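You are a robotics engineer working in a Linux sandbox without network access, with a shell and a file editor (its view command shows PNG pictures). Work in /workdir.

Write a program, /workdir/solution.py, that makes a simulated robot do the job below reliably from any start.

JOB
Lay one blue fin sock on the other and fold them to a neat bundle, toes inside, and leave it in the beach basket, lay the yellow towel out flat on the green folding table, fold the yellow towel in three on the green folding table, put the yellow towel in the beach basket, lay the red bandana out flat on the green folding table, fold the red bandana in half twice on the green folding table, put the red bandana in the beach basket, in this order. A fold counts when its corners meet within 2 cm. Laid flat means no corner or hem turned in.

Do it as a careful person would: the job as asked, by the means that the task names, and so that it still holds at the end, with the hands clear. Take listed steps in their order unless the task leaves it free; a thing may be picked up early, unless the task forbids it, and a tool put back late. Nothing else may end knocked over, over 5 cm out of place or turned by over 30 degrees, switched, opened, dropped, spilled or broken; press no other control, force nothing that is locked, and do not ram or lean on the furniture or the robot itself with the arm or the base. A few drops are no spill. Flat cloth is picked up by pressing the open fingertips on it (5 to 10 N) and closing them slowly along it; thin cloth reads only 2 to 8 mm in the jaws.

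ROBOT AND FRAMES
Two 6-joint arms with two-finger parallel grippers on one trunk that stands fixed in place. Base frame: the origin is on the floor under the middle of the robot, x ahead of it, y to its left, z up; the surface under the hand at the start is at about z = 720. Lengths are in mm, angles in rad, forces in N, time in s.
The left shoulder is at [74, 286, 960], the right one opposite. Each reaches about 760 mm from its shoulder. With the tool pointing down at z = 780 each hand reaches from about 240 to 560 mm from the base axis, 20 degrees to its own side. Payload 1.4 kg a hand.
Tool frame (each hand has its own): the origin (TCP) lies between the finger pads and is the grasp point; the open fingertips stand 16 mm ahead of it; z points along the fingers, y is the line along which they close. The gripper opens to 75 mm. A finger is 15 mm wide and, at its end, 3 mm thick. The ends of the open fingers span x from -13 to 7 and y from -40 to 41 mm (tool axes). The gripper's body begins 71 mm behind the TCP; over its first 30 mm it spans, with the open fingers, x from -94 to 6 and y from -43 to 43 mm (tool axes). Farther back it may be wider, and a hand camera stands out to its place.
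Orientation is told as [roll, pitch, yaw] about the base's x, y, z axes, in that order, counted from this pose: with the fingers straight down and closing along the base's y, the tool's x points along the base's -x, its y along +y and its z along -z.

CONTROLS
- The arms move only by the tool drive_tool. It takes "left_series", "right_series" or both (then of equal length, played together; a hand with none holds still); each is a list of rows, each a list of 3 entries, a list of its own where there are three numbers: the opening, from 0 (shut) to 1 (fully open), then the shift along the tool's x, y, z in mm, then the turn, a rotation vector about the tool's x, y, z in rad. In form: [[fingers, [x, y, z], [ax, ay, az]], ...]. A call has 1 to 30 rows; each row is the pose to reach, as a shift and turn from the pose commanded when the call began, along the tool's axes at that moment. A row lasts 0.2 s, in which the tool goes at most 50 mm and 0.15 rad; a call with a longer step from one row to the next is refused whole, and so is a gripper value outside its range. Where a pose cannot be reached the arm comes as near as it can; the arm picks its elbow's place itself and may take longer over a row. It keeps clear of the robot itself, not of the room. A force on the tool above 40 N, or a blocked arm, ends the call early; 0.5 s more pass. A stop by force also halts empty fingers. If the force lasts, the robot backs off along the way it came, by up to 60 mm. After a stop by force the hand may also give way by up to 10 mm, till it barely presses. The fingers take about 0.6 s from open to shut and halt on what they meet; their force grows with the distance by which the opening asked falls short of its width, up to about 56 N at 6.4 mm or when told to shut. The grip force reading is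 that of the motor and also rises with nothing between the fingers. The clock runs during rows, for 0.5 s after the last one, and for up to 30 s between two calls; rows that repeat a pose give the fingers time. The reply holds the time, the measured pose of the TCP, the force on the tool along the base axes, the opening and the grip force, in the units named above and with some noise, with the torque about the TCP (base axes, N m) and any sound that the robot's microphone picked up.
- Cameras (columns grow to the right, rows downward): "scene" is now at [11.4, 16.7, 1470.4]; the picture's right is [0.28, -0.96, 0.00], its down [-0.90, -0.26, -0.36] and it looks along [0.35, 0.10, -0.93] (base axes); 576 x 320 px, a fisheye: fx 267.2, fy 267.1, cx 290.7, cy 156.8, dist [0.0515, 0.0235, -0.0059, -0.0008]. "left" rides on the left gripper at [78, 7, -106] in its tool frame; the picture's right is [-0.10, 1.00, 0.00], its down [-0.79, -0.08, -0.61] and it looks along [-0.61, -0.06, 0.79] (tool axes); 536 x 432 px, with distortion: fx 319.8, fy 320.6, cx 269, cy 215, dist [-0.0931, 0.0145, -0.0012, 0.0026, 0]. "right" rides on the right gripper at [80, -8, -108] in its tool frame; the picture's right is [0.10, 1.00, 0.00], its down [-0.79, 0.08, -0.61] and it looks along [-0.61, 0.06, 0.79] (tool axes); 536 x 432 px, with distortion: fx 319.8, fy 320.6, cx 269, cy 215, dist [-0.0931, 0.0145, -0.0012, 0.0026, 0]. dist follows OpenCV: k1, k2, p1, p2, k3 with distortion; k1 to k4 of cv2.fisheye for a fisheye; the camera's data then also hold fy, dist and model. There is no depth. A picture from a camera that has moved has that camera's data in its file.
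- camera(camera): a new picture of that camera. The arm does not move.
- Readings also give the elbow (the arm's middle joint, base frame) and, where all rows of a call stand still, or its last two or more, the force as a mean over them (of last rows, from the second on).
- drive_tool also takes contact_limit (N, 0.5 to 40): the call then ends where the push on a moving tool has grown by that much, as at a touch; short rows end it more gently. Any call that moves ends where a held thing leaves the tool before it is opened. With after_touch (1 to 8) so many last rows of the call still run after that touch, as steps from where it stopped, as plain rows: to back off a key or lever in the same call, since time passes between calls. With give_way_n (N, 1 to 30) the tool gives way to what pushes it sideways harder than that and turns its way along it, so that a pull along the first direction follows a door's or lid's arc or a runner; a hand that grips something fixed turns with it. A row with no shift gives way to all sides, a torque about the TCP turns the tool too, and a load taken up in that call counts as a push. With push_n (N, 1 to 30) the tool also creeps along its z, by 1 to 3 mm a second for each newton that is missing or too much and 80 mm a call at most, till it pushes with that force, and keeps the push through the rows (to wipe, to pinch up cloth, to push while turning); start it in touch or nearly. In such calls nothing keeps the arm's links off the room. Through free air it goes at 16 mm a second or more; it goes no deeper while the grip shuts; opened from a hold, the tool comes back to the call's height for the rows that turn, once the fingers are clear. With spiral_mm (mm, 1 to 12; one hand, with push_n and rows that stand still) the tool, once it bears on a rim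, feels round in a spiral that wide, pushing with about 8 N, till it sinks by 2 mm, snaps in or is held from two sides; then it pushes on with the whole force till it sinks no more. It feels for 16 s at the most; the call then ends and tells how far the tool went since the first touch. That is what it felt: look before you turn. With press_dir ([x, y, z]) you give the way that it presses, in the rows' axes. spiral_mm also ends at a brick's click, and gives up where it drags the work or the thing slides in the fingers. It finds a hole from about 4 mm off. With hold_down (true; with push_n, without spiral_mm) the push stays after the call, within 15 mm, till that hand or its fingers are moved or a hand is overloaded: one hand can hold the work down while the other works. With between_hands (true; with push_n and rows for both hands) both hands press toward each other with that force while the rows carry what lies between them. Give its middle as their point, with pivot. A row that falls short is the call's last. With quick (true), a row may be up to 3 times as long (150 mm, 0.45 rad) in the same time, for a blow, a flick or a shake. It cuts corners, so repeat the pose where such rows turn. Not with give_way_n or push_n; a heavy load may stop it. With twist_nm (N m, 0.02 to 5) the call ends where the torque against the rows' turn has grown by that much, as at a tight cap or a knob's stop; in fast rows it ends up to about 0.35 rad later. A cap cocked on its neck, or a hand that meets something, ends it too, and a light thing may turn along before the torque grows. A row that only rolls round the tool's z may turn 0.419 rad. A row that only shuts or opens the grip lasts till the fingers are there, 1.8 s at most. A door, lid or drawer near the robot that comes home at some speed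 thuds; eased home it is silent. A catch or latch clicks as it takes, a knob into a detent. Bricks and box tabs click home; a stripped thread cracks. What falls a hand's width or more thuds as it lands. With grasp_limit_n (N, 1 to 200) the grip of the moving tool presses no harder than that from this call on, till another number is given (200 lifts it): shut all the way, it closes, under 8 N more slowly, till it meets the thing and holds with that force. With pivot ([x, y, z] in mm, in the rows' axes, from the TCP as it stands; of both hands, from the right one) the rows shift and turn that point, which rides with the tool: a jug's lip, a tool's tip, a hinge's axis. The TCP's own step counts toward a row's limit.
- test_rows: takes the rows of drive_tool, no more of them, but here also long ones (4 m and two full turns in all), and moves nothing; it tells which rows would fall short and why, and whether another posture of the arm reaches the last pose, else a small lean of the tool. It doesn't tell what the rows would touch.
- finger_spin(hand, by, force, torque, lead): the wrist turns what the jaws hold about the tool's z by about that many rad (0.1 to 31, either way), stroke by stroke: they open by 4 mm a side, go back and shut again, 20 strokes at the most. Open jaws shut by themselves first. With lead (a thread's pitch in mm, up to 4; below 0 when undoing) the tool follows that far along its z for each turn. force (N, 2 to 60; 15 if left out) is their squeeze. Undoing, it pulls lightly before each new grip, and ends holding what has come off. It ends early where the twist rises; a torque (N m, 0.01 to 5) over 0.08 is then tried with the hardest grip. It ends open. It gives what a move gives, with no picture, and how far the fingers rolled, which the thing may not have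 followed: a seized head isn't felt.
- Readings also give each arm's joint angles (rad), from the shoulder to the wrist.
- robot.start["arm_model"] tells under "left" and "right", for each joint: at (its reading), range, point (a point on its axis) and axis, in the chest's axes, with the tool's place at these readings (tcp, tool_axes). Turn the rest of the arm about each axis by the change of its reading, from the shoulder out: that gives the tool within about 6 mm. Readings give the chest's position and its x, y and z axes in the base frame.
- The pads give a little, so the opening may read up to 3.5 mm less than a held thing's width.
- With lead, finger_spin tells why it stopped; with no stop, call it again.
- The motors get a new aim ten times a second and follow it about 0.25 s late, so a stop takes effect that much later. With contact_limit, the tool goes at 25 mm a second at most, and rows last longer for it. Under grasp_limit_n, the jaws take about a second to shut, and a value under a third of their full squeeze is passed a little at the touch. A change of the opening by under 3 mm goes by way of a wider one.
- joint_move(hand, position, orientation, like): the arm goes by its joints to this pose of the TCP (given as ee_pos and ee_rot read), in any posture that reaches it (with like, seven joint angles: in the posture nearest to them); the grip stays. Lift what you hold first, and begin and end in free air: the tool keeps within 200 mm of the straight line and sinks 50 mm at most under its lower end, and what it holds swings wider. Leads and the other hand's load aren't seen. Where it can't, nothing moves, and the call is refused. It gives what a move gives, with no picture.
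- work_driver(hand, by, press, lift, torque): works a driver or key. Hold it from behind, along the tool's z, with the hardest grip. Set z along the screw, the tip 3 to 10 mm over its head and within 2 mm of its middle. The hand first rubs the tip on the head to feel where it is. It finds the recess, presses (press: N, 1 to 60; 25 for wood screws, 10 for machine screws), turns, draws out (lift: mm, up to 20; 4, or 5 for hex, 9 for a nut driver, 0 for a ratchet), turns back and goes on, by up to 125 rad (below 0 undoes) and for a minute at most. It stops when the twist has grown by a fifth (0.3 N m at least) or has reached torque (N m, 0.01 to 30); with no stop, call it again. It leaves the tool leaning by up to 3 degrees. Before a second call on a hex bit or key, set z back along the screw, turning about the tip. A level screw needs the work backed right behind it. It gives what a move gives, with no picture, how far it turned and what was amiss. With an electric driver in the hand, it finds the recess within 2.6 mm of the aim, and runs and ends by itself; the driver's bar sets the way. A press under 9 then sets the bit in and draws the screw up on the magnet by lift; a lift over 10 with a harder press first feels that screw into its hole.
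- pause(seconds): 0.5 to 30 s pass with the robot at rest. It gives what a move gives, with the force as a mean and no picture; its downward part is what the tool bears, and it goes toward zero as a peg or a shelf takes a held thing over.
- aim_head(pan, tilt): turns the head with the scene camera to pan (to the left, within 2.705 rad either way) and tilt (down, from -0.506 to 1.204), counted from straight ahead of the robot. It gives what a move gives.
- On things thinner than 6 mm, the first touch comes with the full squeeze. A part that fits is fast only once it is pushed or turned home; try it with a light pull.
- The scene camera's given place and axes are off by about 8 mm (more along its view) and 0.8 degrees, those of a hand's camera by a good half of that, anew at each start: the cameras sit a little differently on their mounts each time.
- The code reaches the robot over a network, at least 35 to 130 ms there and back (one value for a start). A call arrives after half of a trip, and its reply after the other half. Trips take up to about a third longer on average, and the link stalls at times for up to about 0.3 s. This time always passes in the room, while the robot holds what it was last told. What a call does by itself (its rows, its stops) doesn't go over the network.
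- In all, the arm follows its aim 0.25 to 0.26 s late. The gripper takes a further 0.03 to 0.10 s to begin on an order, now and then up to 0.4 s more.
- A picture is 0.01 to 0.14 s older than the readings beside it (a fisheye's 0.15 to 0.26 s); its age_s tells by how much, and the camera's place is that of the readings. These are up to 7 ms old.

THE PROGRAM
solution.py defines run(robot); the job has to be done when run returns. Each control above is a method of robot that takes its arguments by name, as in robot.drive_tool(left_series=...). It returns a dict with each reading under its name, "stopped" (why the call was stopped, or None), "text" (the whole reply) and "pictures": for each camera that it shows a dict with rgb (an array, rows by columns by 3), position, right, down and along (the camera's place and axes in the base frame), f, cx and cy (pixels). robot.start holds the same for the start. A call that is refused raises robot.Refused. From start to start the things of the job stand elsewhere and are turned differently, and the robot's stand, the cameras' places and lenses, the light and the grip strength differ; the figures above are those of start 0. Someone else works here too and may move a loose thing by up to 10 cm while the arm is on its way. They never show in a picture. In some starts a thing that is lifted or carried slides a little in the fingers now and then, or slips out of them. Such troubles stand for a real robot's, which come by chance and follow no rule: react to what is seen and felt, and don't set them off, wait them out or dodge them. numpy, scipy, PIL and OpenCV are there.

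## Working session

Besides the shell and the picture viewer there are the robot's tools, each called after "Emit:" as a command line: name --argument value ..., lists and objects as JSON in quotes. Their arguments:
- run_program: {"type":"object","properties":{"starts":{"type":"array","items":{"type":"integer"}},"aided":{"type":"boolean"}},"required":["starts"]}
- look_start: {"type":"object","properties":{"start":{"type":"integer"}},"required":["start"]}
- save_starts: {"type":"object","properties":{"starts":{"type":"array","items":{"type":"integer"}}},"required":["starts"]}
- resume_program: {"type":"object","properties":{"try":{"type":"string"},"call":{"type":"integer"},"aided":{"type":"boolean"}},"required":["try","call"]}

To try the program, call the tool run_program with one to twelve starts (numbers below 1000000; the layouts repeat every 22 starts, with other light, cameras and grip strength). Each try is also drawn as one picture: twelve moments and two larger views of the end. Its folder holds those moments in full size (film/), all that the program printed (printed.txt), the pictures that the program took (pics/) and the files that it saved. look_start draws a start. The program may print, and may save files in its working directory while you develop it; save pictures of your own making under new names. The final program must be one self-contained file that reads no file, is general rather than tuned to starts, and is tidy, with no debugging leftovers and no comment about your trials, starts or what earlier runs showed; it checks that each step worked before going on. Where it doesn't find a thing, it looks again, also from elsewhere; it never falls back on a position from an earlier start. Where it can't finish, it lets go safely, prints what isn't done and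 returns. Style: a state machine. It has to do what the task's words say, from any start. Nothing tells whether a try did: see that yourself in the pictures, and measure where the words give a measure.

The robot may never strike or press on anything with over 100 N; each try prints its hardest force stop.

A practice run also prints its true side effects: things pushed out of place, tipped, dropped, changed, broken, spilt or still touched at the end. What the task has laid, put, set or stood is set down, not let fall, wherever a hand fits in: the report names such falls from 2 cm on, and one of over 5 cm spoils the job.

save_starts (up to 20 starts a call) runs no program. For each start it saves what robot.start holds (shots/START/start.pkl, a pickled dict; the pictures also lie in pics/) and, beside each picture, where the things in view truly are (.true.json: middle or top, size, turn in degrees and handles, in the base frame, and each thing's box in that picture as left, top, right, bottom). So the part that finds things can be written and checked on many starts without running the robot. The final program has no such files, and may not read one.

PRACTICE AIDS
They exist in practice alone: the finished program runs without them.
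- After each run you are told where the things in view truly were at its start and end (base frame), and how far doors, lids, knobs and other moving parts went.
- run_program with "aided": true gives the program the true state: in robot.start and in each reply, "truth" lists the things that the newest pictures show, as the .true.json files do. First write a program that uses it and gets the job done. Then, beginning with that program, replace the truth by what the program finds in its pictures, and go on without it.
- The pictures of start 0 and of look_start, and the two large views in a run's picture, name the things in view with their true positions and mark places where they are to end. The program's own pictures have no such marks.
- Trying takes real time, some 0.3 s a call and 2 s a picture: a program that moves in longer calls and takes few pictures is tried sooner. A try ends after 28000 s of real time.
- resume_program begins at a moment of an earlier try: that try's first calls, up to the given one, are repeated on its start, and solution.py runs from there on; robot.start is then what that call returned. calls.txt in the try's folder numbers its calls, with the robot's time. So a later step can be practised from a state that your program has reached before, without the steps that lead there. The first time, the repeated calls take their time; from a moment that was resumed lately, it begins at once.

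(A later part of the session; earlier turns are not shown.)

```bash
cd /workdir && cat src/f_bench.py src/g_cloth.py src/h_socks.py src/j_socks.py
```

```text
# ---------------------------------------------------------------- the table and what the hands do on it

TRAVEL_HEIGHT = 150.0
PINCH_FORCE = 6.0


def run_through(flags, index):
    """The first and last index of the longest run of true flags that comes near index."""
    labels, count = ndimage.label(flags)
    runs = [np.nonzero(labels == i + 1)[0] for i in range(count)]
    runs = [run for run in runs if run[0] - 30 < index < run[-1] + 30 and len(run) > 100]
    if not runs:
        raise Setback("the green table is not in view")
    return max(runs, key=len)[[0, -1]]


def find_table(chart, basket):
    """The table's top, as far as it is seen, up to the basket's outer side."""
    green = chart.mask("green")
    cloths = grown(chart.mask("blue") | chart.mask("yellow") | chart.mask("red"), 3)
    share = green.astype(float) / np.maximum((chart.seen & ~cloths | green)[abs(chart.grid[:, 0, 1]) < 400].sum(0), 60)
    xs, ys = chart.grid[0, :, 0], chart.grid[:, 0, 1]
    near, far = run_through(share[abs(ys) < 400].sum(0) > 0.3, np.searchsorted(xs, 400))
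    side = np.sign(basket.centre[1])
    covered = (green | (basket.inside(chart.grid) > -25))[:, near:far].mean(1) > 0.15
    right, left = run_through(covered & (side * ys < (side * basket.corners()[:, 1]).max()), np.searchsorted(ys, 0))
    low, high = np.array([xs[near], ys[right]]), np.array([xs[far], ys[left]])
    return Rect((low + high) / 2, 0.0, high - low)


def find_basket(chart):
    """The basket's teal rim round its weave, on a chart drawn at the rim's height."""
    r, g, b = cv2.GaussianBlur(chart.image, (0, 0), 1).transpose(2, 0, 1)
    teal = (b - r) / (r + g + b + 0.3) * chart.seen
    rim = cv2.GaussianBlur(np.clip(cv2.morphologyEx(teal, cv2.MORPH_TOPHAT, disc(12 / chart.step)), 0, 0.15),
                           (0, 0), 4 / chart.step) * shrunk(chart.seen, 3)
    weave = shrunk(grown(chart.mask("tan"), 1), 1)
    parts = pieces(grown(shrunk(weave, 20 / chart.step), 20 / chart.step), 45000 / chart.step**2)
    guesses = [Rect.around(chart.grid[part]) for part in parts]
    fits = [fitted_rim(chart, rim, guess) for guess in guesses if guess.size.max() < 600]
    strength, basket = max(fits, key=lambda fit: fit[0], default=(0.0, None))
    note("rim", [round(f[0], 3) for f in fits])  # dbg
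    if strength < 0.08:
        raise Setback("the basket is not in view")
    return basket


def fitted_rim(chart, rim, guess):
    """Moves each side of a guessed rectangle onto the strongest line beside it."""
    best = (-1.0, None)
    shifts = np.arange(-20, 36, 2.0)
    for angle in guess.angle + np.radians(np.arange(-4, 4.1, 0.5)):
        axes = Rect(guess.centre, angle, guess.size).axes
        total, sides = 0.0, np.zeros((2, 2))
        for i, j in itertools.product(range(2), range(2)):
            offsets = (2 * j - 1) * (guess.size[i] / 2 + shifts)
            along = np.linspace(-0.4, 0.4, 60)[:, None] * guess.size[1 - i] * axes[1 - i]
            strength = chart.at(rim, guess.centre + offsets[:, None, None] * axes[i] + along).mean(1)
            total, sides[i, j] = total + strength.max(), offsets[strength.argmax()]
        if total > best[0]:
            best = total, Rect(guess.centre + sides.mean(1) @ axes, angle, sides[:, 1] - sides[:, 0])
    return best


class Bench:
    """The table, the basket, and the basic handgrips."""

    RIM_HEIGHT = 40.0

    def __init__(self, rig):
        self.rig = rig
        self.table = None
        self.basket = None

    @property
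    def near(self):
        """The x from which on things lie on the table and in view."""
        return max(self.table.corners()[0][0], 200.0)

    @property
    def middle(self):
        """The y of the middle of the working space: between the arms, as far as table and basket allow."""
        right, left = self.table.corners()[[0, 2], 1]
        if self.basket.centre[1] < 0:
            right = self.basket.corners()[:, 1].max()
        else:
            left = self.basket.corners()[:, 1].min()
        return float(np.clip(0.0, right + 275, left - 275))

    # -- getting about

    def travel(self, goals, clearance=TRAVEL_HEIGHT):
        """Takes empty hands to these poses, over everything that lies on the table and clear of each other."""
        starts = {hand: self.rig.pose(hand) for hand in HANDS}
        for paths in plan_travel(starts, {**starts, **goals}, clearance):
            self.rig.move(paths, speed=420.0, turn_rate=1.3, quick=True)

    def roomy(self, hand, pose):
        """Whether the arm keeps to the room over the table, or to the robot's own width."""
        reach = 560.0 if self.table is None else max(560.0, (SIDE[hand] * self.table.corners()[:, 1]).max() + 25)
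        balls = pose_balls(hand, pose)
        return (SIDE[hand] * balls[:, 1] + np.minimum(balls[:, 3], 54)).max() < reach

    def parking(self, hand, bearing):
        """The arm drawn in, and swung outward by up to this angle."""
        poses = [stance(hand, ARM_BASE[hand] + 270 * direction(angle * SIDE[hand]), 215, gap=50)
                 for angle in np.arange(bearing, min(bearing, 0.3) - 0.05, -0.1)]
        return next((pose for pose in poses if self.roomy(hand, pose)), poses[-1])

    def park(self, hands=HANDS, wide=False):
        """Swings the arms out of the head camera's view of the table's middle."""
        self.travel({hand: self.parking(hand, 1.2 if wide else 0.55) for hand in hands})
        for hand in hands:
            self.rig.anchor(hand)

    # -- looking

    def overview(self, pan=0.0, height=3.0):
        low, _, high, _ = self.table.corners(margin=30)
        return Chart(self.rig.look_from_head(pan), low, high, 2.0, height)

    def survey(self):
        """Finds the table and the basket."""
        self.park(wide=True)
        views = [self.rig.look_from_head(pan) for pan in (0.6, -0.6, 0.0)][::-1]
        level, at_rim = ([Chart(view, (120, -1150), (1050, 1150), 3.0, height) for view in views]
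                         for height in (0.0, self.RIM_HEIGHT))
        for charts in (level, at_rim):
            for other in charts[1:]:
                charts[0].complete_with(other)
        self.basket = find_basket(at_rim[0])
        self.table = find_table(level[0], self.basket)
        note("table", self.table.centre, self.table.size, "basket", self.basket.centre, self.basket.size, self.basket.angle)  # dbg
        show("survey", at_rim[0], [self.basket.corners(), self.table.corners()])  # dbg

    def on_table(self, chart):
        """The cells of a chart that show the table's top rather than the basket or the floor."""
        rim = self.basket.corners(margin=6)
        lean = 1 + self.RIM_HEIGHT / 700
        shadow = cv2.convexHull(np.vstack([rim, rim * lean]).astype(np.float32))[:, 0]
        return (self.table.inside(chart.grid) > -8) & ~chart.polygon(shadow) & chart.seen

    def close_look(self, hand, xy, radius=150.0, height=3.0):
        return Chart(self.rig.look_from_hand(hand), xy - radius, xy + radius, 1.0, height)

    def viewpoint(self, hand, target, height=200.0, twist=0.0):
        """A pose from which the hand's camera sees the target clear of the fingers."""
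        yaw = outward(hand, target) + twist
        for tilt in np.arange(-0.25, 1.0, 0.05):
            camera = tool_axes([0, 0, 0, 0.0, tilt, 0.0, 0]) @ [75.0, 0.0, -123.0]
            back = (height + camera[2]) * math.tan(tilt + 0.36) + camera[0]
            pose = stance(hand, target - back * direction(yaw), height, yaw, tilt, JAW, max_tilt=tilt, min_tilt=tilt)
            if pose is not None:
                return pose
        return None

    def calibrate(self):
        """Matches the hands to the head camera, by the socks' outlines and light touches on the table."""
        rig = self.rig
        self.park(wide=True)
        rig.mounts["scene"] = np.zeros(6)
        scene = rig.look_from_head()
        chart = Chart(scene, *self.table.corners()[[0, 2]], 2.0, Calibration.LEVEL - TABLE_Z)
        socks = chart.patches("blue", 8000, self.on_table(chart))
        if not socks:
            raise Setback("the socks are not in view")
        calibration = Calibration(scene, socks)
        middle = np.mean([sock.centre for sock in socks], axis=0)
        bare = chart.grid[chart.depth(grown(chart.mask("green"), 2) & self.on_table(chart)) > 60][::7]
        for hand in HANDS:
            arm = rig.arms[hand]
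            shots = [(middle, 260, 0.0), (middle, 230, -0.8), (middle, 230, 0.8), (middle - [70, 0], 130, 0.0),
                     (middle + [90, 0], 150, 0.4 * SIDE[hand]), (middle, 190, -0.3 * SIDE[hand]), (middle, 330, 0.0)]
            poses = [self.viewpoint(hand, *shot) for shot in shots]
            for pose in [pose for pose in poses if pose is not None][:5]:
                self.travel({hand: pose}, clearance=130)
                rig.wait(0.5)
                calibration.add_picture(arm, rig.snapshot(hand), "blue")
            for wish, tilt in (((280, 130 * SIDE[hand]), 0.0), ((570, 130 * SIDE[hand]), 0.45)):
                spots = (stance(hand, xy, 25, tilt=tilt, max_tilt=PINCH_TILT, gap=10)
                         for xy in bare[np.argsort(dist(bare, wish))][:300])
                pose = next((pose for pose in spots if pose is not None), None)
                if pose is not None:
                    self.travel({hand: pose})
                    if self.touch(hand, pose):
                        calibration.add_touch(arm)
            self.park([hand])
        if calibration.solve() > 3.0:
            raise Setback("the cameras do not agree on where the socks lie")
        calibration.apply(rig)

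    def touch(self, hand, pose):
        """Lowers the fingertips until the table holds them up."""
        for height in (-5, -12, -19, -26):
            self.rig.move({hand: altered(pose, height=height)}, speed=60)
            level = self.rig.arms[hand].tip()[2]
            if level - (TABLE_Z + height) > 9:
                return True
        return False

    # -- gripping

    def settle(self, goals, speed=120.0, tolerance=1.5):
        """Moves to these poses and takes out the sideways error that the joints' friction leaves."""
        self.rig.move({hand: [altered(goal, rise=25), goal] for hand, goal in goals.items()}, speed)
        errors = {hand: goal[:2] - self.rig.arms[hand].tip()[:2] for hand, goal in goals.items()}
        return {hand: altered(goal, goal[:2] + np.clip(errors[hand], -8, 8) * (dist(errors[hand], 0) > tolerance))
                for hand, goal in goals.items()}

    def press(self, poses, thickness, force):
        """Sets the fingertips on the cloth under these poses and presses on it."""
        poses = self.settle({hand: altered(pose, height=thickness + 10) for hand, pose in poses.items()})
        poses = {hand: altered(pose, height=thickness / 2) for hand, pose in poses.items()}
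        self.rig.move({hand: [pose, pressing(hand, pose, force)] for hand, pose in poses.items()}, speed=55)

    def pinch(self, poses, thickness):
        """Presses the open fingertips on the cloth under these poses and closes them slowly along it."""
        rig = self.rig
        self.press(poses, thickness, PINCH_FORCE)
        note("pinch", {h: (rig.arms[h].tip().round(), rig.arms[h].force, round(rig.pose(h)[Z] - TABLE_Z)) for h in poses}, level=2)  # dbg
        try:
            rig.play({hand: [altered(rig.pose(hand), gap=share * pose[GAP]) for share in (0.7, 0.4, 0.15, 0.0)]
                      for hand, pose in poses.items()})
        except Setback:
            rig.play({hand: [altered(rig.pose(hand), gap=0.0)] for hand in poses})
        note("  width", {h: rig.arms[h].width for h in poses}, level=2)  # dbg

    def release(self, hands, gap=30.0, away=None):
        """Opens the hands and lifts them off, after drawing them back by away."""
        paths = {}
        for hand in hands:
            opened = altered(self.rig.pose(hand), gap=min(JAW, self.rig.arms[hand].width + gap))
            back = altered(opened, opened[:2] + (0 if away is None else away[hand]), rise=3)
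            paths[hand] = [opened, back, altered(back, rise=40)]
        self.rig.move({hand: path[0] for hand, path in paths.items()}, speed=70)
        self.rig.move({hand: path[1:] for hand, path in paths.items()}, speed=120)
# ---------------------------------------------------------------- towel and bandana: seeing

class Fabric:
    """A kind of cloth: its colour, thickness and rough size, and how deep a pinch must go at a corner."""

    def __init__(self, name, colour, thickness, sides, bite):
        self.name, self.colour, self.thickness, self.sides, self.bite = name, colour, thickness, sides, bite


TOWEL = Fabric("towel", "yellow", 5.0, (277.0, 490.0), 38.0)
SOCKS = Fabric("sock", "blue", 5.0, (85.0, 390.0), 40.0)
BANDANA = Fabric("bandana", "red", 2.0, (405.0, 405.0), 33.0)


class Hold:
    """A place on a cloth's outline to pick it up by, and how much it is worth: most at a corner of its own."""

    def __init__(self, index, spot, worth):
        self.index, self.spot, self.point, self.worth = index, spot, spot.point, worth


class Sheet:
    """A cloth as it lies: which parts of its outline are its own hems and corners rather than folds."""

    def __init__(self, patch, fabric):
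        self.patch, self.fabric = patch, fabric
        image = patch.chart.image
        self.pale = image.min(-1) / (image.max(-1) + 0.05)
        hems = self.beside_border() if fabric is BANDANA else self.square_to_stripes()
        self.hems = ndimage.uniform_filter1d(hems, 7, mode="wrap")
        self.tree = cKDTree(patch.outline)
        self.corners = [(corner, self.freedom(corner)) for corner in patch.corners()]

    def inside(self, layer, depths):
        """A layer's values at these depths inside each point of the outline."""
        patch = self.patch
        normals = unit(ndimage.gaussian_filter1d(patch.normals, 3, axis=0, mode="wrap"))
        cells = patch.chart.cells(patch.outline[:, None] - normals[:, None] * np.asarray(depths)[:, None])
        return ndimage.map_coordinates(layer, [cells[..., 1], cells[..., 0]], order=1)

    def beside_border(self):
        pale = self.inside(self.pale, np.arange(5.0, 33.0))
        ridge = (pale[:, 7:-7] - np.maximum(pale[:, :-14], pale[:, 14:])).max(1)
        return np.clip((ndimage.uniform_filter1d(ridge, 7, mode="wrap") - 0.05) / 0.1, 0, 1)

    def square_to_stripes(self):
        patch, step = self.patch, self.patch.chart.step
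        rows, cols = np.gradient(cv2.GaussianBlur(self.pale, (0, 0), 2 / step), step)
        slope = (cols + 1j * rows) * shrunk(patch.mask, 9 / step)
        grain = slope**4 / (abs(slope)**2 + 1e-9)
        real, imag, power = (self.inside(cv2.GaussianBlur(np.float32(layer), (0, 0), 22 / step), [25.0])[:, 0]
                             for layer in (grain.real, grain.imag, abs(grain)))
        normals = unit(ndimage.gaussian_filter1d(patch.normals, 4, axis=0, mode="wrap")) @ [1, 1j]
        agreement = ((real + 1j * imag) / normals**4).real / (power + 1e-5)
        return np.clip((agreement - 0.35) / 0.4, 0, 1)

    def freedom(self, corner):
        """How sure it is that this is one of the cloth's own corners, lying free."""
        index = self.tree.query(corner.point)[1]
        legs = [self.hems[(index + way * np.arange(10, 26)) % len(self.hems)].mean() for way in (1, -1)]
        return float(corner.squareness()**0.4 * (0.1 + 0.9 * min(legs))**0.7 * (0.2 + 0.8 * max(legs)))

    def holds(self):
        patch, bite = self.patch, self.fabric.bite
        found = [Hold(self.tree.query(corner.point)[1], Spot(corner.point, corner.inward, bite, pointed=True), 0.2 + freedom)
                 for corner, freedom in self.corners]
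        bend = (np.roll(patch.normals, 8, 0) * np.roll(patch.normals, -8, 0)).sum(1)
        for i in range(0, len(patch.outline), 8):
            if patch.real[i] and bend[i] > 0.75 and all(dist(c.point, patch.outline[i]) > 30 for c, _ in self.corners):
                inward = -patch.normals.take(range(i - 5, i + 6), 0, mode="wrap").mean(0)
                found.append(Hold(i, Spot(patch.outline[i], inward, bite - 3), 0.1 + 0.35 * self.hems[i]))
        return found

    def hem_between(self, first, second):
        """How sure it is that one and the same hem runs between two places of the outline."""
        ring, count = self.patch.outline, len(self.hems)
        if (second - first) % count > count / 2:
            first, second = second, first
        run = np.arange(first, first + (second - first) % count + 1) % count
        detour = len(run) * Patch.SPACING / dist(ring[first], ring[second])
        return self.hems[run[8:-8]].mean()**2 * np.clip((1.16 - detour) / 0.1, 0, 1)

    def openness(self):
        return self.patch.area / math.prod(self.fabric.sides)

    def promise(self, a, b):
        """How open the cloth is likely to hang from these two holds."""
        span, short, long = dist(a.point, b.point), *self.fabric.sides
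        if span < 170:
            return 0.0
        reach = np.clip((span / short - 0.35) / 0.55, 0, 1) * min(span / long, 1.0)**0.7
        diagonal = span > 1.07 * long
        return a.worth * b.worth * reach * (0.5 if diagonal else 0.7 + 2.5 * self.hem_between(a.index, b.index))

    def flat(self):
        """Whether the cloth lies as a full rectangle with all four corners free."""
        box = Rect.around(self.patch.outline)
        free = [corner for corner, freedom in self.corners if freedom > 0.6]
        return (len(free) == 4 and self.patch.area > 0.93 * box.size.prod()
                and self.patch.area > 0.85 * math.prod(self.fabric.sides))
# ---------------------------------------------------------------- socks

class Sock:
    """A flat sock, or a stacked pair: two straight limbs that meet at the heel."""

    def __init__(self, patch):
        self.patch = patch
        cells = patch.chart.grid[patch.mask]
        axis = np.linalg.eigh(np.cov(cells.T))[1][:, 1]
        run = (cells - patch.centre) @ axis
        limbs = []
        for share in (run / run.max(), run / run.min()):
            way = axis * np.sign(share @ run)
            limb = cells[share > 0.1]
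            for _ in range(3):
                back = (limb @ way).max() - limb @ way
                inner, outer = limb[(back > 90) & (back < 135)].mean(0), limb[(back > 15) & (back < 60)].mean(0)
                way = unit(outer - inner)
            back = (limb @ way).max() - limb @ way
            limbs.append(((back < 22).sum(), outer + way * ((limb - outer) @ way).max(), way))
        (_, self.toe, self.foot), (_, self.cuff, self.leg) = sorted(limbs, key=lambda limb: limb[0])
        self.ankle = cells[abs(run) < 12].mean(0)
        self.length = dist(self.toe, self.ankle) + dist(self.cuff, self.ankle)
        self.heel_side = math.copysign(1.0, perp(self.leg) @ self.foot)

    def point(self, run):
        """The point of the middle line so far from the toe."""
        marks = [0.0, dist(self.toe, self.ankle), self.length]
        return np.array([np.interp(run, marks, c) for c in np.transpose([self.toe, self.ankle, self.cuff])])

    def cuff_spot(self):
        return Spot(self.cuff, -self.leg, 40.0, slack=0.6)

    def toe_spot(self):
        return Spot(self.toe, -self.foot, 44.0, slack=0.6)
class SockHandler(Handler):
    """Pairs and folds the socks."""

    def __init__(self, bench):
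        super().__init__(bench, SOCKS)

    def look(self):
        socks = [Sock(patch) for patch in self.find()]
        show("socks", socks[0].patch.chart, [], [[s.toe for s in socks], [p for s in socks for p in (s.cuff, s.ankle)]], "blue")  # dbg
        note("SOCKS", [(round(s.patch.area), round(s.length), s.heel_side) for s in socks])  # dbg
        return socks

    def plan_laying(self, sock, end, way, heel_side):
        """The handiest grip on the cuff, with a path that lays the sock toe first, going this way, the grip at end."""
        spot, plans = sock.cuff_spot(), []
        hang = unit(spot.point - sock.patch.centre)
        length = (spot.point - sock.patch.farthest(-hang)) @ hang
        turn = wrap(heading(way) - heading(hang) + math.pi * (heel_side != sock.heel_side))
        for hand in HANDS:
            for cost, pose in spot.options(hand):
                path = [poise(hand, pose[:2] - back * length * hang, up * length, pose[YAW])
                        for back, up in ((0.03, 0.2), (0.35, 0.7), (0.6, 1.1))]
                path += [poise(hand, end - (length + 35 - along) * way, height + 5, pose[YAW] + turn)
                         for along, height in trailing(length, length + 35)]
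                if all(step is not None for step in path):
                    strain = max(abs(step[YAW] - pose[YAW] - turn) + abs(step[TILT]) for step in path[3:])
                    plans.append((Grip(hand, spot, pose, cost + strain), path))
        return min(plans, key=lambda plan: plan[0].cost, default=None)

    def lay(self, plans):
        if not any(plans):
            raise Setback("the socks lie out of reach")
        grip, path = min(filter(None, plans), key=lambda plan: plan[0].cost)
        note("lay", grip.hand, grip.cost, grip.pose[[0, 1, 3, 4]], path[3][:6], path[-1][:6])  # dbg
        self.take({grip.hand: grip})
        self.rig.move({grip.hand: path[:4]}, speed=170)
        self.rig.wait(1.0)
        self.check_held([grip.hand])
        self.rig.snapshot("scene")  # dbg
        self.rig.move({grip.hand: path[4:]}, speed=130)
        self.bench.release([grip.hand], gap=40)

    def stack(self, socks):
        """Lays one sock on the other, cuff on cuff."""
        plans = []
        for upper, lower in itertools.permutations(socks, 2):
            end = lower.cuff_spot().point
            plans.append(self.plan_laying(upper, end, unit(end - lower.patch.centre), lower.heel_side))
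        self.lay(plans)

    def turn_over(self, spot, target, level):
        """Folds the end at this spot over, so that its tip comes to lie at the target, on cloth this high."""
        way = unit(target - spot.point)
        turn = 2 * wrap(heading(way) - heading(spot.inward))
        onward = turned(spot.inward, turn)
        grip = one_hand_grip(spot)
        if grip is None:
            raise Setback("the socks lie out of reach")
        hand, pose = grip.hand, grip.pose
        stroke = target - spot.depth * onward - pose[:2]
        self.take({hand: grip})
        self.rig.move({hand: [poise(hand, pose[:2] + share * stroke, 8 + share * level + rise * dist(stroke, 0),
                                    pose[YAW] + share * turn, (1 - share) * lean_of(pose))
                              for share, rise in FOLD_ARC]}, speed=110)
        self.check_held([hand])
        self.rig.snapshot(hand)  # dbg
        self.bench.release([hand], away={hand: 35 * onward})
        self.rig.snapshot(hand)  # dbg
```

```bash
cd /workdir && cat src/i_spread.py
```

```text
# ---------------------------------------------------------------- handling cloth

HANG_HEIGHT = 620.0
FOLD_ARC = ((0.06, 0.07), (0.22, 0.21), (0.38, 0.35), (0.5, 0.39), (0.62, 0.35), (0.78, 0.2), (0.92, 0.07), (1.0, 0.0))
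SLIDE_FORCE = 3.0


def trailing(length, run):
    """(way gone, height) of a hand that lays a hanging cloth so that its end trails behind and does not tuck under."""
    lead = min(150.0, 0.35 * run)
    return [(0.0, length + 20), (0.3 * lead, length - 15), (lead, length - 0.5 * lead),
            ((lead + run) / 2, 0.42 * (length - 0.5 * lead)), (run - 25, 22.0), (run, 6.0)]


class Handler:
    """Finds, takes and carries one kind of cloth."""

    def __init__(self, bench, fabric):
        self.bench, self.rig, self.fabric = bench, bench.rig, fabric

    def find(self):
        """The patches of this cloth on the table, largest first, from a view that shows them whole if any does."""
        bench, views = self.bench, []
        for wide, pan in ((False, 0.0), (True, 0.0), (True, 0.5), (True, -0.5)):
            bench.park(wide=wide)
            chart = bench.overview(pan)
            patches = chart.patches(self.fabric.colour, 3000, bench.on_table(chart))
            views.append((min((patch.real.mean() for patch in patches), default=-1.0), patches))
            if views[-1][0] > 0.97:
                break
        patches = max(views, key=lambda view: view[0])[1]
        if not patches:
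            raise Setback(f"the {self.fabric.name} is not in view")
        return patches

    def closer(self, hand, spot):
        """The spot as the hand's own camera sees it."""
        chart = self.bench.close_look(hand, spot.point)
        patches = chart.patches(self.fabric.colour, 600)
        seen = [corner.point for patch in patches for corner in patch.corners()
                if spot.pointed and corner.inward @ spot.inward > 0.7 and dist(corner.point, spot.point) < 30]
        seen = seen or [point for patch in patches for point in patch.outline[patch.real]]
        if not seen or dist(seen, spot.point).min() > 35:
            raise Setback(f"the {self.fabric.name} is not where it was seen")
        note("closer", hand, spot.point, seen[dist(seen, spot.point).argmin()] - spot.point, level=2)  # dbg
        spot = copy.copy(spot)
        spot.point = seen[dist(seen, spot.point).argmin()]
        show("close", chart, [], [spot.point], self.fabric.colour)  # dbg
        return spot

    def take(self, grips):
        """Pinches the spots and lifts them a little."""
        bench, rig = self.bench, self.rig
        bench.travel({hand: altered(grip.pose, height=HOVER, gap=70) for hand, grip in grips.items()})
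        spots = {hand: self.closer(hand, grip.spot) for hand, grip in grips.items()}
        empty, poses = list(grips), {}
        for deeper in (0.0, 8.0, 18.0):
            poses.update({hand: spots[hand].pose(grips[hand].pose, deeper) for hand in empty})
            bench.pinch({hand: poses[hand] for hand in empty}, self.fabric.thickness)
            w0 = {h: rig.arms[h].width for h in empty}  # dbg
            try:
                rig.move({hand: altered(poses[hand], height=12, gap=0) for hand in empty}, speed=110)
            except Setback:
                pass
            note("PINCH", self.fabric.name, deeper, [(grips[h].spot.pointed, round(wrap(heading(perp(grips[h].spot.inward)) - poses[h][YAW], math.pi), 2), round(poses[h][TILT], 2), w0[h], rig.arms[h].width, nearest(self.fabric.colour, rig.arms[h].tip())) for h in empty])  # dbg
            empty = [hand for hand in empty if rig.arms[hand].width < EMPTY]
            if not empty:
                return
            rig.move({hand: altered(poses[hand], height=HOVER, gap=70) for hand in empty})
            spots.update({hand: self.closer(hand, spots[hand]) for hand in empty})
        raise Setback(f"the pinch missed the {self.fabric.name}")

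    def check_held(self, hands):
        if min(self.rig.arms[hand].width for hand in hands) < EMPTY:
            raise Setback(f"the {self.fabric.name} slipped out of the fingers")

    def hanging_length(self, hands):
        """How far the cloth reaches down from the hands."""
        x, y, z = np.mean([self.rig.arms[hand].tip() for hand in hands], axis=0)
        view = self.rig.look_from_head()
        ys, zs = np.meshgrid(y + np.arange(-260, 260, 4.0), np.arange(z, TABLE_Z, -4.0))
        where = view.pixels(np.stack([np.full_like(ys, x), ys, zs], -1)).astype(np.float32)
        cloth = shrunk(coloured(cv2.remap(view.image, where, None, cv2.INTER_LINEAR), self.fabric.colour), 1)
        parts = pieces(grown(cloth, 4), 300)
        if not parts:
            raise Setback(f"the {self.fabric.name} does not hang from the hands")
        return z - zs[parts[0] & cloth].min() + 4

    def stow(self, grip, centre, way, length):
        """Carries a folded thing by one edge and lays it on the basket's floor, that edge pointing this way."""
        rig, hand = self.rig, grip.hand
        self.take({hand: grip})
        held, height = grip.pose, length + Bench.RIM_HEIGHT
        end = centre + (length / 2 - 15) * way
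        yaw = outward(hand, end) + wrap(held[YAW] + heading(-way) - heading(grip.spot.inward) - outward(hand, end))
        run = length + 10
        path = [poise(hand, end - (run - along) * way, level + 6, yaw) for along, level in trailing(length - 20, run)]
        rig.move({hand: [poise(hand, held[:2] + share * length / 3 * grip.spot.inward, share * height, held[YAW])
                         for share in (0.3, 1.0)]}, speed=120)
        self.check_held([hand])
        rig.snapshot(hand); rig.snapshot(OTHER[hand])  # dbg
        rig.move({hand: poise(hand, path[0][:2], height, yaw)})
        self.check_held([hand])
        rig.move({hand: path}, speed=110)
        self.bench.release([hand])


class SheetHandler(Handler):
    """Lays out and folds the towel or the bandana."""

    def __init__(self, bench, fabric):
        super().__init__(bench, fabric)
        self.released, self.known, self.shunned, self.slides = [], [], [], 0
        self.variant = dict(splay=0.0, low=8.0, brush=0.0)  # dbg
        self.chance = np.random.default_rng(0)

    def look(self):
        sheet = Sheet(self.find()[0], self.fabric)
        show(self.fabric.name, sheet.patch.chart, [], [sheet.patch.outline[sheet.hems > 0.5][::4] + 8 * sheet.patch.normals[sheet.hems > 0.5][::4], [c.point for c, f in sheet.corners if f > 0.5]], self.fabric.colour)  # dbg
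        return sheet

    def both(self, steps, **pace):
        """Takes both hands through a list of wishes."""
        self.rig.move(clear_path(steps, {hand: self.rig.pose(hand) for hand in HANDS}), **pace)

    def trail(self, grip, worth):
        """Hangs the cloth from one hand and draws it out across the table, so that a corner comes last."""
        rig, hand, middle = self.rig, grip.hand, self.bench.middle
        self.take({hand: grip})
        held = rig.pose(hand)
        rig.move({hand: [altered(held, height=HOVER), poise(hand, [max(held[X], 300), held[Y]], 260, held[YAW]),
                         poise(hand, (480, middle), HANG_HEIGHT)]})
        length = min(self.hanging_length([hand]), math.hypot(*self.fabric.sides) - 15)
        start, end = np.array([500, middle - 210 * SIDE[hand]]), np.array([330, middle + 250 * SIDE[hand]])
        note("length", length, lowest(self.fabric.colour, rig), level=2)  # dbg
        path = [poise(hand, start + along * unit(end - start), height)
                for along, height in trailing(length, dist(start, end))]
        rig.move({hand: path[:4]}, speed=380, turn_rate=1.6, quick=True)
        rig.move({hand: path[4:]}, speed=170)
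        self.bench.release([hand])
        self.released, self.known = [end], [(end, worth), (end + length * unit(start - end), 0.7)]

    def laying_finish(self, left, right):
        """Where two hands hold the cloth up abreast, and by how much they turn for that."""
        swing = wrap(math.pi / 2 - heading(left.point - right.point))
        if abs(swing) > 1.2:
            return []
        return [(self.aloft() + [0, SIDE[hand] * dist(left.point, right.point) / 2],
                 swing + wrap(-heading(spot.inward) - swing, math.pi)) for hand, spot in zip(HANDS, (left, right))]

    def aloft(self):
        return np.array([450.0, self.bench.middle])

    def abreast(self, grips, x, height, span):
        """The wishes of two hands that hold the cloth up square to the robot."""
        return {hand: (np.array([x, self.bench.middle + SIDE[hand] * span / 2]), height,
                       grip.pose[YAW] + grip.turn
                       - SIDE[hand] * self.variant["splay"] * (height < 40)  # dbg
                       , np.array([max(0.0, height - 40) / 430, -SIDE[hand] * np.clip((340 - span) / 300, 0, 0.5)]))
                for hand, grip in grips.items()}

    def plan_hoist(self, grips):
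        left, right = (grips[hand].pose[:2] for hand in HANDS)
        centre, span, swing = (left + right) / 2, dist(left, right), wrap(math.pi / 2 - heading(left - right))
        steps = [{hand: (centre + share * (self.aloft() - centre) + turned(grip.pose[:2] - centre, share * swing) * (1 - 20 / span),
                         height, grip.pose[YAW] + share * grip.turn, (1 - share) * lean_of(grip.pose))
                  for hand, grip in grips.items()}
                 for share, height in ((0.0, HOVER), (0.12, 150), (0.3, 270), (0.55, 370), (0.8, 460), (1.0, 530))]
        steps[-1] = self.abreast(grips, self.aloft()[0], 530, span - 20)
        hoist = clear_path(steps, {hand: grip.pose for hand, grip in grips.items()})
        clear_path([self.abreast(grips, x, height, span - 20) for x, height in ((670, 450), (460, 220), (self.bench.near + 40, 8))],
                   {hand: hoist[hand][-1] for hand in HANDS})
        return hoist

    def tauten(self, grips):
        """Draws the hands apart till the cloth holds them back, and tells how far apart they then are."""
        rig = self.rig
        span = dist(*(rig.pose(hand)[:2] for hand in HANDS))
        for asked in np.arange(span + 20, 1.15 * math.hypot(*self.fabric.sides), 18):
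            self.both([self.abreast(grips, self.aloft()[0], 530, asked)])
            self.check_held(HANDS)
            span = dist(*(arm.tip() for arm in rig.arms.values()))
            if asked - span > 13:
                break
        return span

    def swing_out(self, grips, span, length):
        """Swings the hanging cloth away from the robot and draws it back, so that its hem lands trailing."""
        V = self.variant  # dbg
        end, high = np.clip(625 - length, self.bench.near + 40, 310), min(length + 40, 540)
        self.both([self.abreast(grips, 440, max(0.75 * high, self.rig.pose("left")[Z] - TABLE_Z - 20), span - 12),
                   self.abreast(grips, 360, high, span - 12)], speed=330, turn_rate=1.0, quick=True)
        marks = [(440, high), (570, high), (670, high), (620, high - 25)]
        marks += list(zip((535, 460, 390), np.linspace(high - 25, max(0.2 * length, length - 270), 4)[1:]))
        self.rig.sweep(clear_path([self.abreast(grips, *mark, span - 12) for mark in marks],
                                  {hand: self.rig.pose(hand) for hand in HANDS}))
        self.both([self.abreast(grips, end + 45, 25, span - 3), self.abreast(grips, end, V["low"], span - 3)], speed=160)
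        self.check_held(HANDS)

    def spread(self, grips, hoist):
        """Hangs the cloth taut between both hands and lays it out, again if its far corners do not land free."""
        rig, bench = self.rig, self.bench
        self.take(grips)
        rig.move(hoist, turn_rate=0.7)
        span = self.tauten(grips)
        length, tries = self.hanging_length(HANDS), 1
        note("taut", span, [(rig.arms[h].width, nearest(self.fabric.colour, rig.arms[h].tip())) for h in HANDS], "length", length, lowest(self.fabric.colour, rig), "flip", [int(turned(g.spot.inward, g.turn)[0] < 0) for g in grips.values()], list(self.variant.values()))  # dbg
        for held, hanging in (self.fabric.sides, self.fabric.sides[::-1]):
            if 0.8 * held < span < 1.04 * held and length > 0.8 * hanging:
                length, tries = min(length, hanging - 10), 3
        for attempt in range(tries):
            self.swing_out(grips, span, length)
            if attempt + 1 < tries:
                chart = bench.overview()
                sheets = [Sheet(patch, self.fabric) for patch in chart.patches(self.fabric.colour, 3000, bench.on_table(chart))]
                note("  lay", [round(f, 2) for c, f in sheets[0].corners]); show("held", chart, [], [], self.fabric.colour)  # dbg
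                if sum(freedom > 0.5 for sheet in sheets for _, freedom in sheet.corners) >= 2:
                    break
        self.released = [rig.pose(hand)[:2] for hand in HANDS]
        rig.snapshot("left")  # dbg
        bench.release(HANDS, away={hand: self.variant["brush"] * unit([-1, SIDE[hand]]) for hand in HANDS})

    def rated_holds(self, sheet):
        """The sheet's holds, their worth amended by what the last handling showed."""
        holds = sheet.holds()
        points = [hold for hold in holds if hold.spot.pointed]
        for place, worth in self.known:
            hold = min(points, key=lambda hold: dist(hold.point, place), default=None)
            if hold and dist(hold.point, place) < 90:
                hold.worth = max(hold.worth, 0.6 * worth)
        for hold in holds:
            hold.worth *= 0.4**sum(dist(hold.point, place) < 45 for place in self.shunned)
        return holds

    def ranked_pairs(self, sheet, holds):
        pairs = []
        for pair in itertools.combinations(holds, 2):
            again = all(any(dist(hold.point, place) < 55 for place in self.released) for hold in pair)
            pairs.append((sheet.promise(*pair) * self.chance.uniform(0.85, 1.15) * (0.4 if again else 1.0), pair))
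        least = 0.04 if self.released else 0.5
        return sorted((pair for pair in pairs if pair[0] > least), key=lambda pair: -pair[0])[:40]

    def plan_spread(self, pair):
        for grips in itertools.islice(two_hand_grips(pair[0].spot, pair[1].spot, self.laying_finish), 3):
            try:
                return grips, self.plan_hoist(grips)
            except Setback:
                continue
        return None

    def improve(self, sheet):
        """Picks the cloth up by its most promising holds and lays it out anew, or first turns them to the hands."""
        holds = self.rated_holds(sheet)
        pairs = self.ranked_pairs(sheet, holds)
        for promise, pair in pairs + [(0.0, None)] * bool(pairs):
            if promise < 0.6 * pairs[0][0] and self.slides < 2 and sheet.openness() > 0.42:
                self.slides += 1
                return self.present(sheet.patch, *(hold.point for hold in pairs[0][1]))
            plan = pair and self.plan_spread(pair)
            if plan:
                note("pair", promise, pairs[0][0], [round(h.worth, 2) for h in pair], [np.r_[g.pose[:2].round(), g.pose[3:5], g.turn] for g in plan[0].values()])  # dbg
                self.shunned += [hold.point for hold in pair]
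                self.spread(*plan)
                worths = {hold.spot: hold.worth for hold in pair}
                self.known = [(place, worths[plan[0][hand].spot]) for hand, place in zip(HANDS, self.released)]
                self.shunned, self.slides = [], 0
                return None
        for hold in sorted(holds, key=lambda hold: -hold.worth):
            grip = one_hand_grip(hold.spot)
            if grip:
                note("single", hold.worth, grip.hand, grip.pose[[0, 1, 3, 4]])  # dbg
                self.shunned.append(hold.point)
                self.trail(grip, hold.worth)
                self.shunned, self.slides = [], 0
                return None
        raise Setback(f"the {self.fabric.name} lies out of reach")

    # -- sliding

    def present(self, patch, first, second):
        """Slides the cloth to the middle of the table, turned so that these two points lie abreast."""
        turn = wrap(math.pi / 2 - heading(first - second), math.pi)
        ring, between = (turned(points - patch.centre, turn) for points in (patch.outline, (first + second) / 2))
        nearest_x = np.clip(600 - np.ptp(ring[:, 0]), self.bench.near + 42, 290)
        self.slide(patch, np.array([nearest_x - ring[:, 0].min(), self.bench.middle - between[1]]), turn)

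    def plan_slide(self, patch, goal, turn):
        """Paths for two hands that press on the cloth far apart and take it along; None if there are none."""
        cells = patch.chart.grid[patch.chart.depth(patch.mask) > 42] - patch.centre
        for slant, share in itertools.product((0.0, 0.3, -0.3, 0.6, -0.6), (0.85, 1.0, 0.7)) if len(cells) else ():
            line = direction(math.pi / 2 - turn / 2 + slant)
            arms = {hand: share * cells[np.argmax(SIDE[hand] * cells @ line - 0.3 * abs(cells @ perp(line)))] for hand in HANDS}
            steps = [{hand: (patch.centre + done * (goal - patch.centre) + turned(arm, done * turn), self.fabric.thickness / 2,
                             (done - 0.5) * turn, np.zeros(2)) for hand, arm in arms.items()} for done in np.linspace(0, 1, 9)]
            pairs = [{hand: poise(hand, *wishes[hand]) for hand in HANDS} for wishes in steps]
            if all(pose is not None and dist(lean_of(pose), 0) < 0.7 for pair in pairs for pose in pair.values()) and all(
                    arms_gap(pair) > ARMS_APART for pair in pairs):
                return {hand: [altered(pair[hand], gap=55) for pair in pairs] for hand in HANDS}
        return None

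    def slide(self, patch, goal, turn):
        """Slides the lying cloth under the fingertips so that its centre comes to the goal, or as near as they get it."""
        for shift, twist in ((1.0, 1.0), (1.0, 0.6), (1.0, 0.3), (0.5, 0.3), (1.0, 0.0)):
            aim = patch.centre + shift * (goal - patch.centre)
            paths = self.plan_slide(patch, aim, twist * turn)
            if paths:
                break
        else:
            raise Setback(f"the {self.fabric.name} cannot be slid from where it lies")
        note("slide", patch.centre, goal, turn, shift, twist, [np.r_[p[0][:2], p[-1][:2]].round() for p in paths.values()])  # dbg
        self.bench.travel({hand: altered(path[0], height=HOVER) for hand, path in paths.items()})
        self.bench.press({hand: path[0] for hand, path in paths.items()}, self.fabric.thickness, SLIDE_FORCE)
        self.rig.move({hand: [pressing(hand, pose, SLIDE_FORCE) for pose in path] for hand, path in paths.items()}, speed=80)
        self.rig.move({hand: [path[-1], altered(path[-1], height=HOVER)] for hand, path in paths.items()}, speed=130)

        def moved(place):
            return aim + turned(place - patch.centre, twist * turn)

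        self.released, self.shunned = list(map(moved, self.released)), list(map(moved, self.shunned))
        self.known = [(moved(place), worth) for place, worth in self.known]

    # -- folding

    def plan_fold(self, spots, targets, twist=-1):
        """Grips and a path that turn two corners over onto their targets."""
        across = unit(spots[1].point - spots[0].point)
        ends = {}
        for spot, target, toward in zip(spots, targets, (across, -across)):
            turn = 2 * wrap(heading(toward) - heading(spot.inward))
            ends[spot] = target + 2.0 * turned(spot.inward, turn), twist * turn
            spot.outward = -turned(spot.inward, turn)
        for grips in itertools.islice(two_hand_grips(*spots, lambda *pair: [ends[spot] for spot in pair]), 12):
            steps = []
            for share, rise in FOLD_ARC:
                wishes = {}
                for hand, grip in grips.items():
                    stroke = ends[grip.spot][0] - grip.pose[:2]
                    wishes[hand] = (grip.pose[:2] + share * stroke, 6 + 2 * self.fabric.thickness + rise * dist(stroke, 0),
                                    grip.pose[YAW] + share * grip.turn, (1 - share) * lean_of(grip.pose))
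                steps.append(wishes)
            try:
                return grips, clear_path(steps, {hand: grip.pose for hand, grip in grips.items()})
            except Setback:
                continue
        return None

    def fold(self, choices, brush=35.0):
        """Makes the handiest of these folds, each given as (two spots, their two targets)."""
        plans = [plan for plan in (self.plan_fold(*choice) for choice in choices) if plan]
        if not plans:
            raise Setback(f"the {self.fabric.name} lies awkwardly for folding")
        grips, path = min(plans, key=lambda plan: sum(grip.cost for grip in plan[0].values()))
        note("fold", [np.r_[g.pose[:2].round(), g.pose[3:5], g.turn] for g in grips.values()], [path[h][-1][[0, 1, 3, 4, 5]] for h in HANDS])  # dbg
        self.take(grips)
        self.rig.move(path, speed=130)
        note("arrived", [(self.rig.arms[h].tip() - path[h][-1][:3]).round() for h in HANDS], [self.rig.arms[h].width for h in HANDS])  # dbg
        self.check_held(HANDS)
        self.rig.snapshot("left")  # dbg
        self.bench.release(HANDS, away={hand: brush * grip.spot.outward for hand, grip in grips.items()})
        self.rig.snapshot("left")  # dbg
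```

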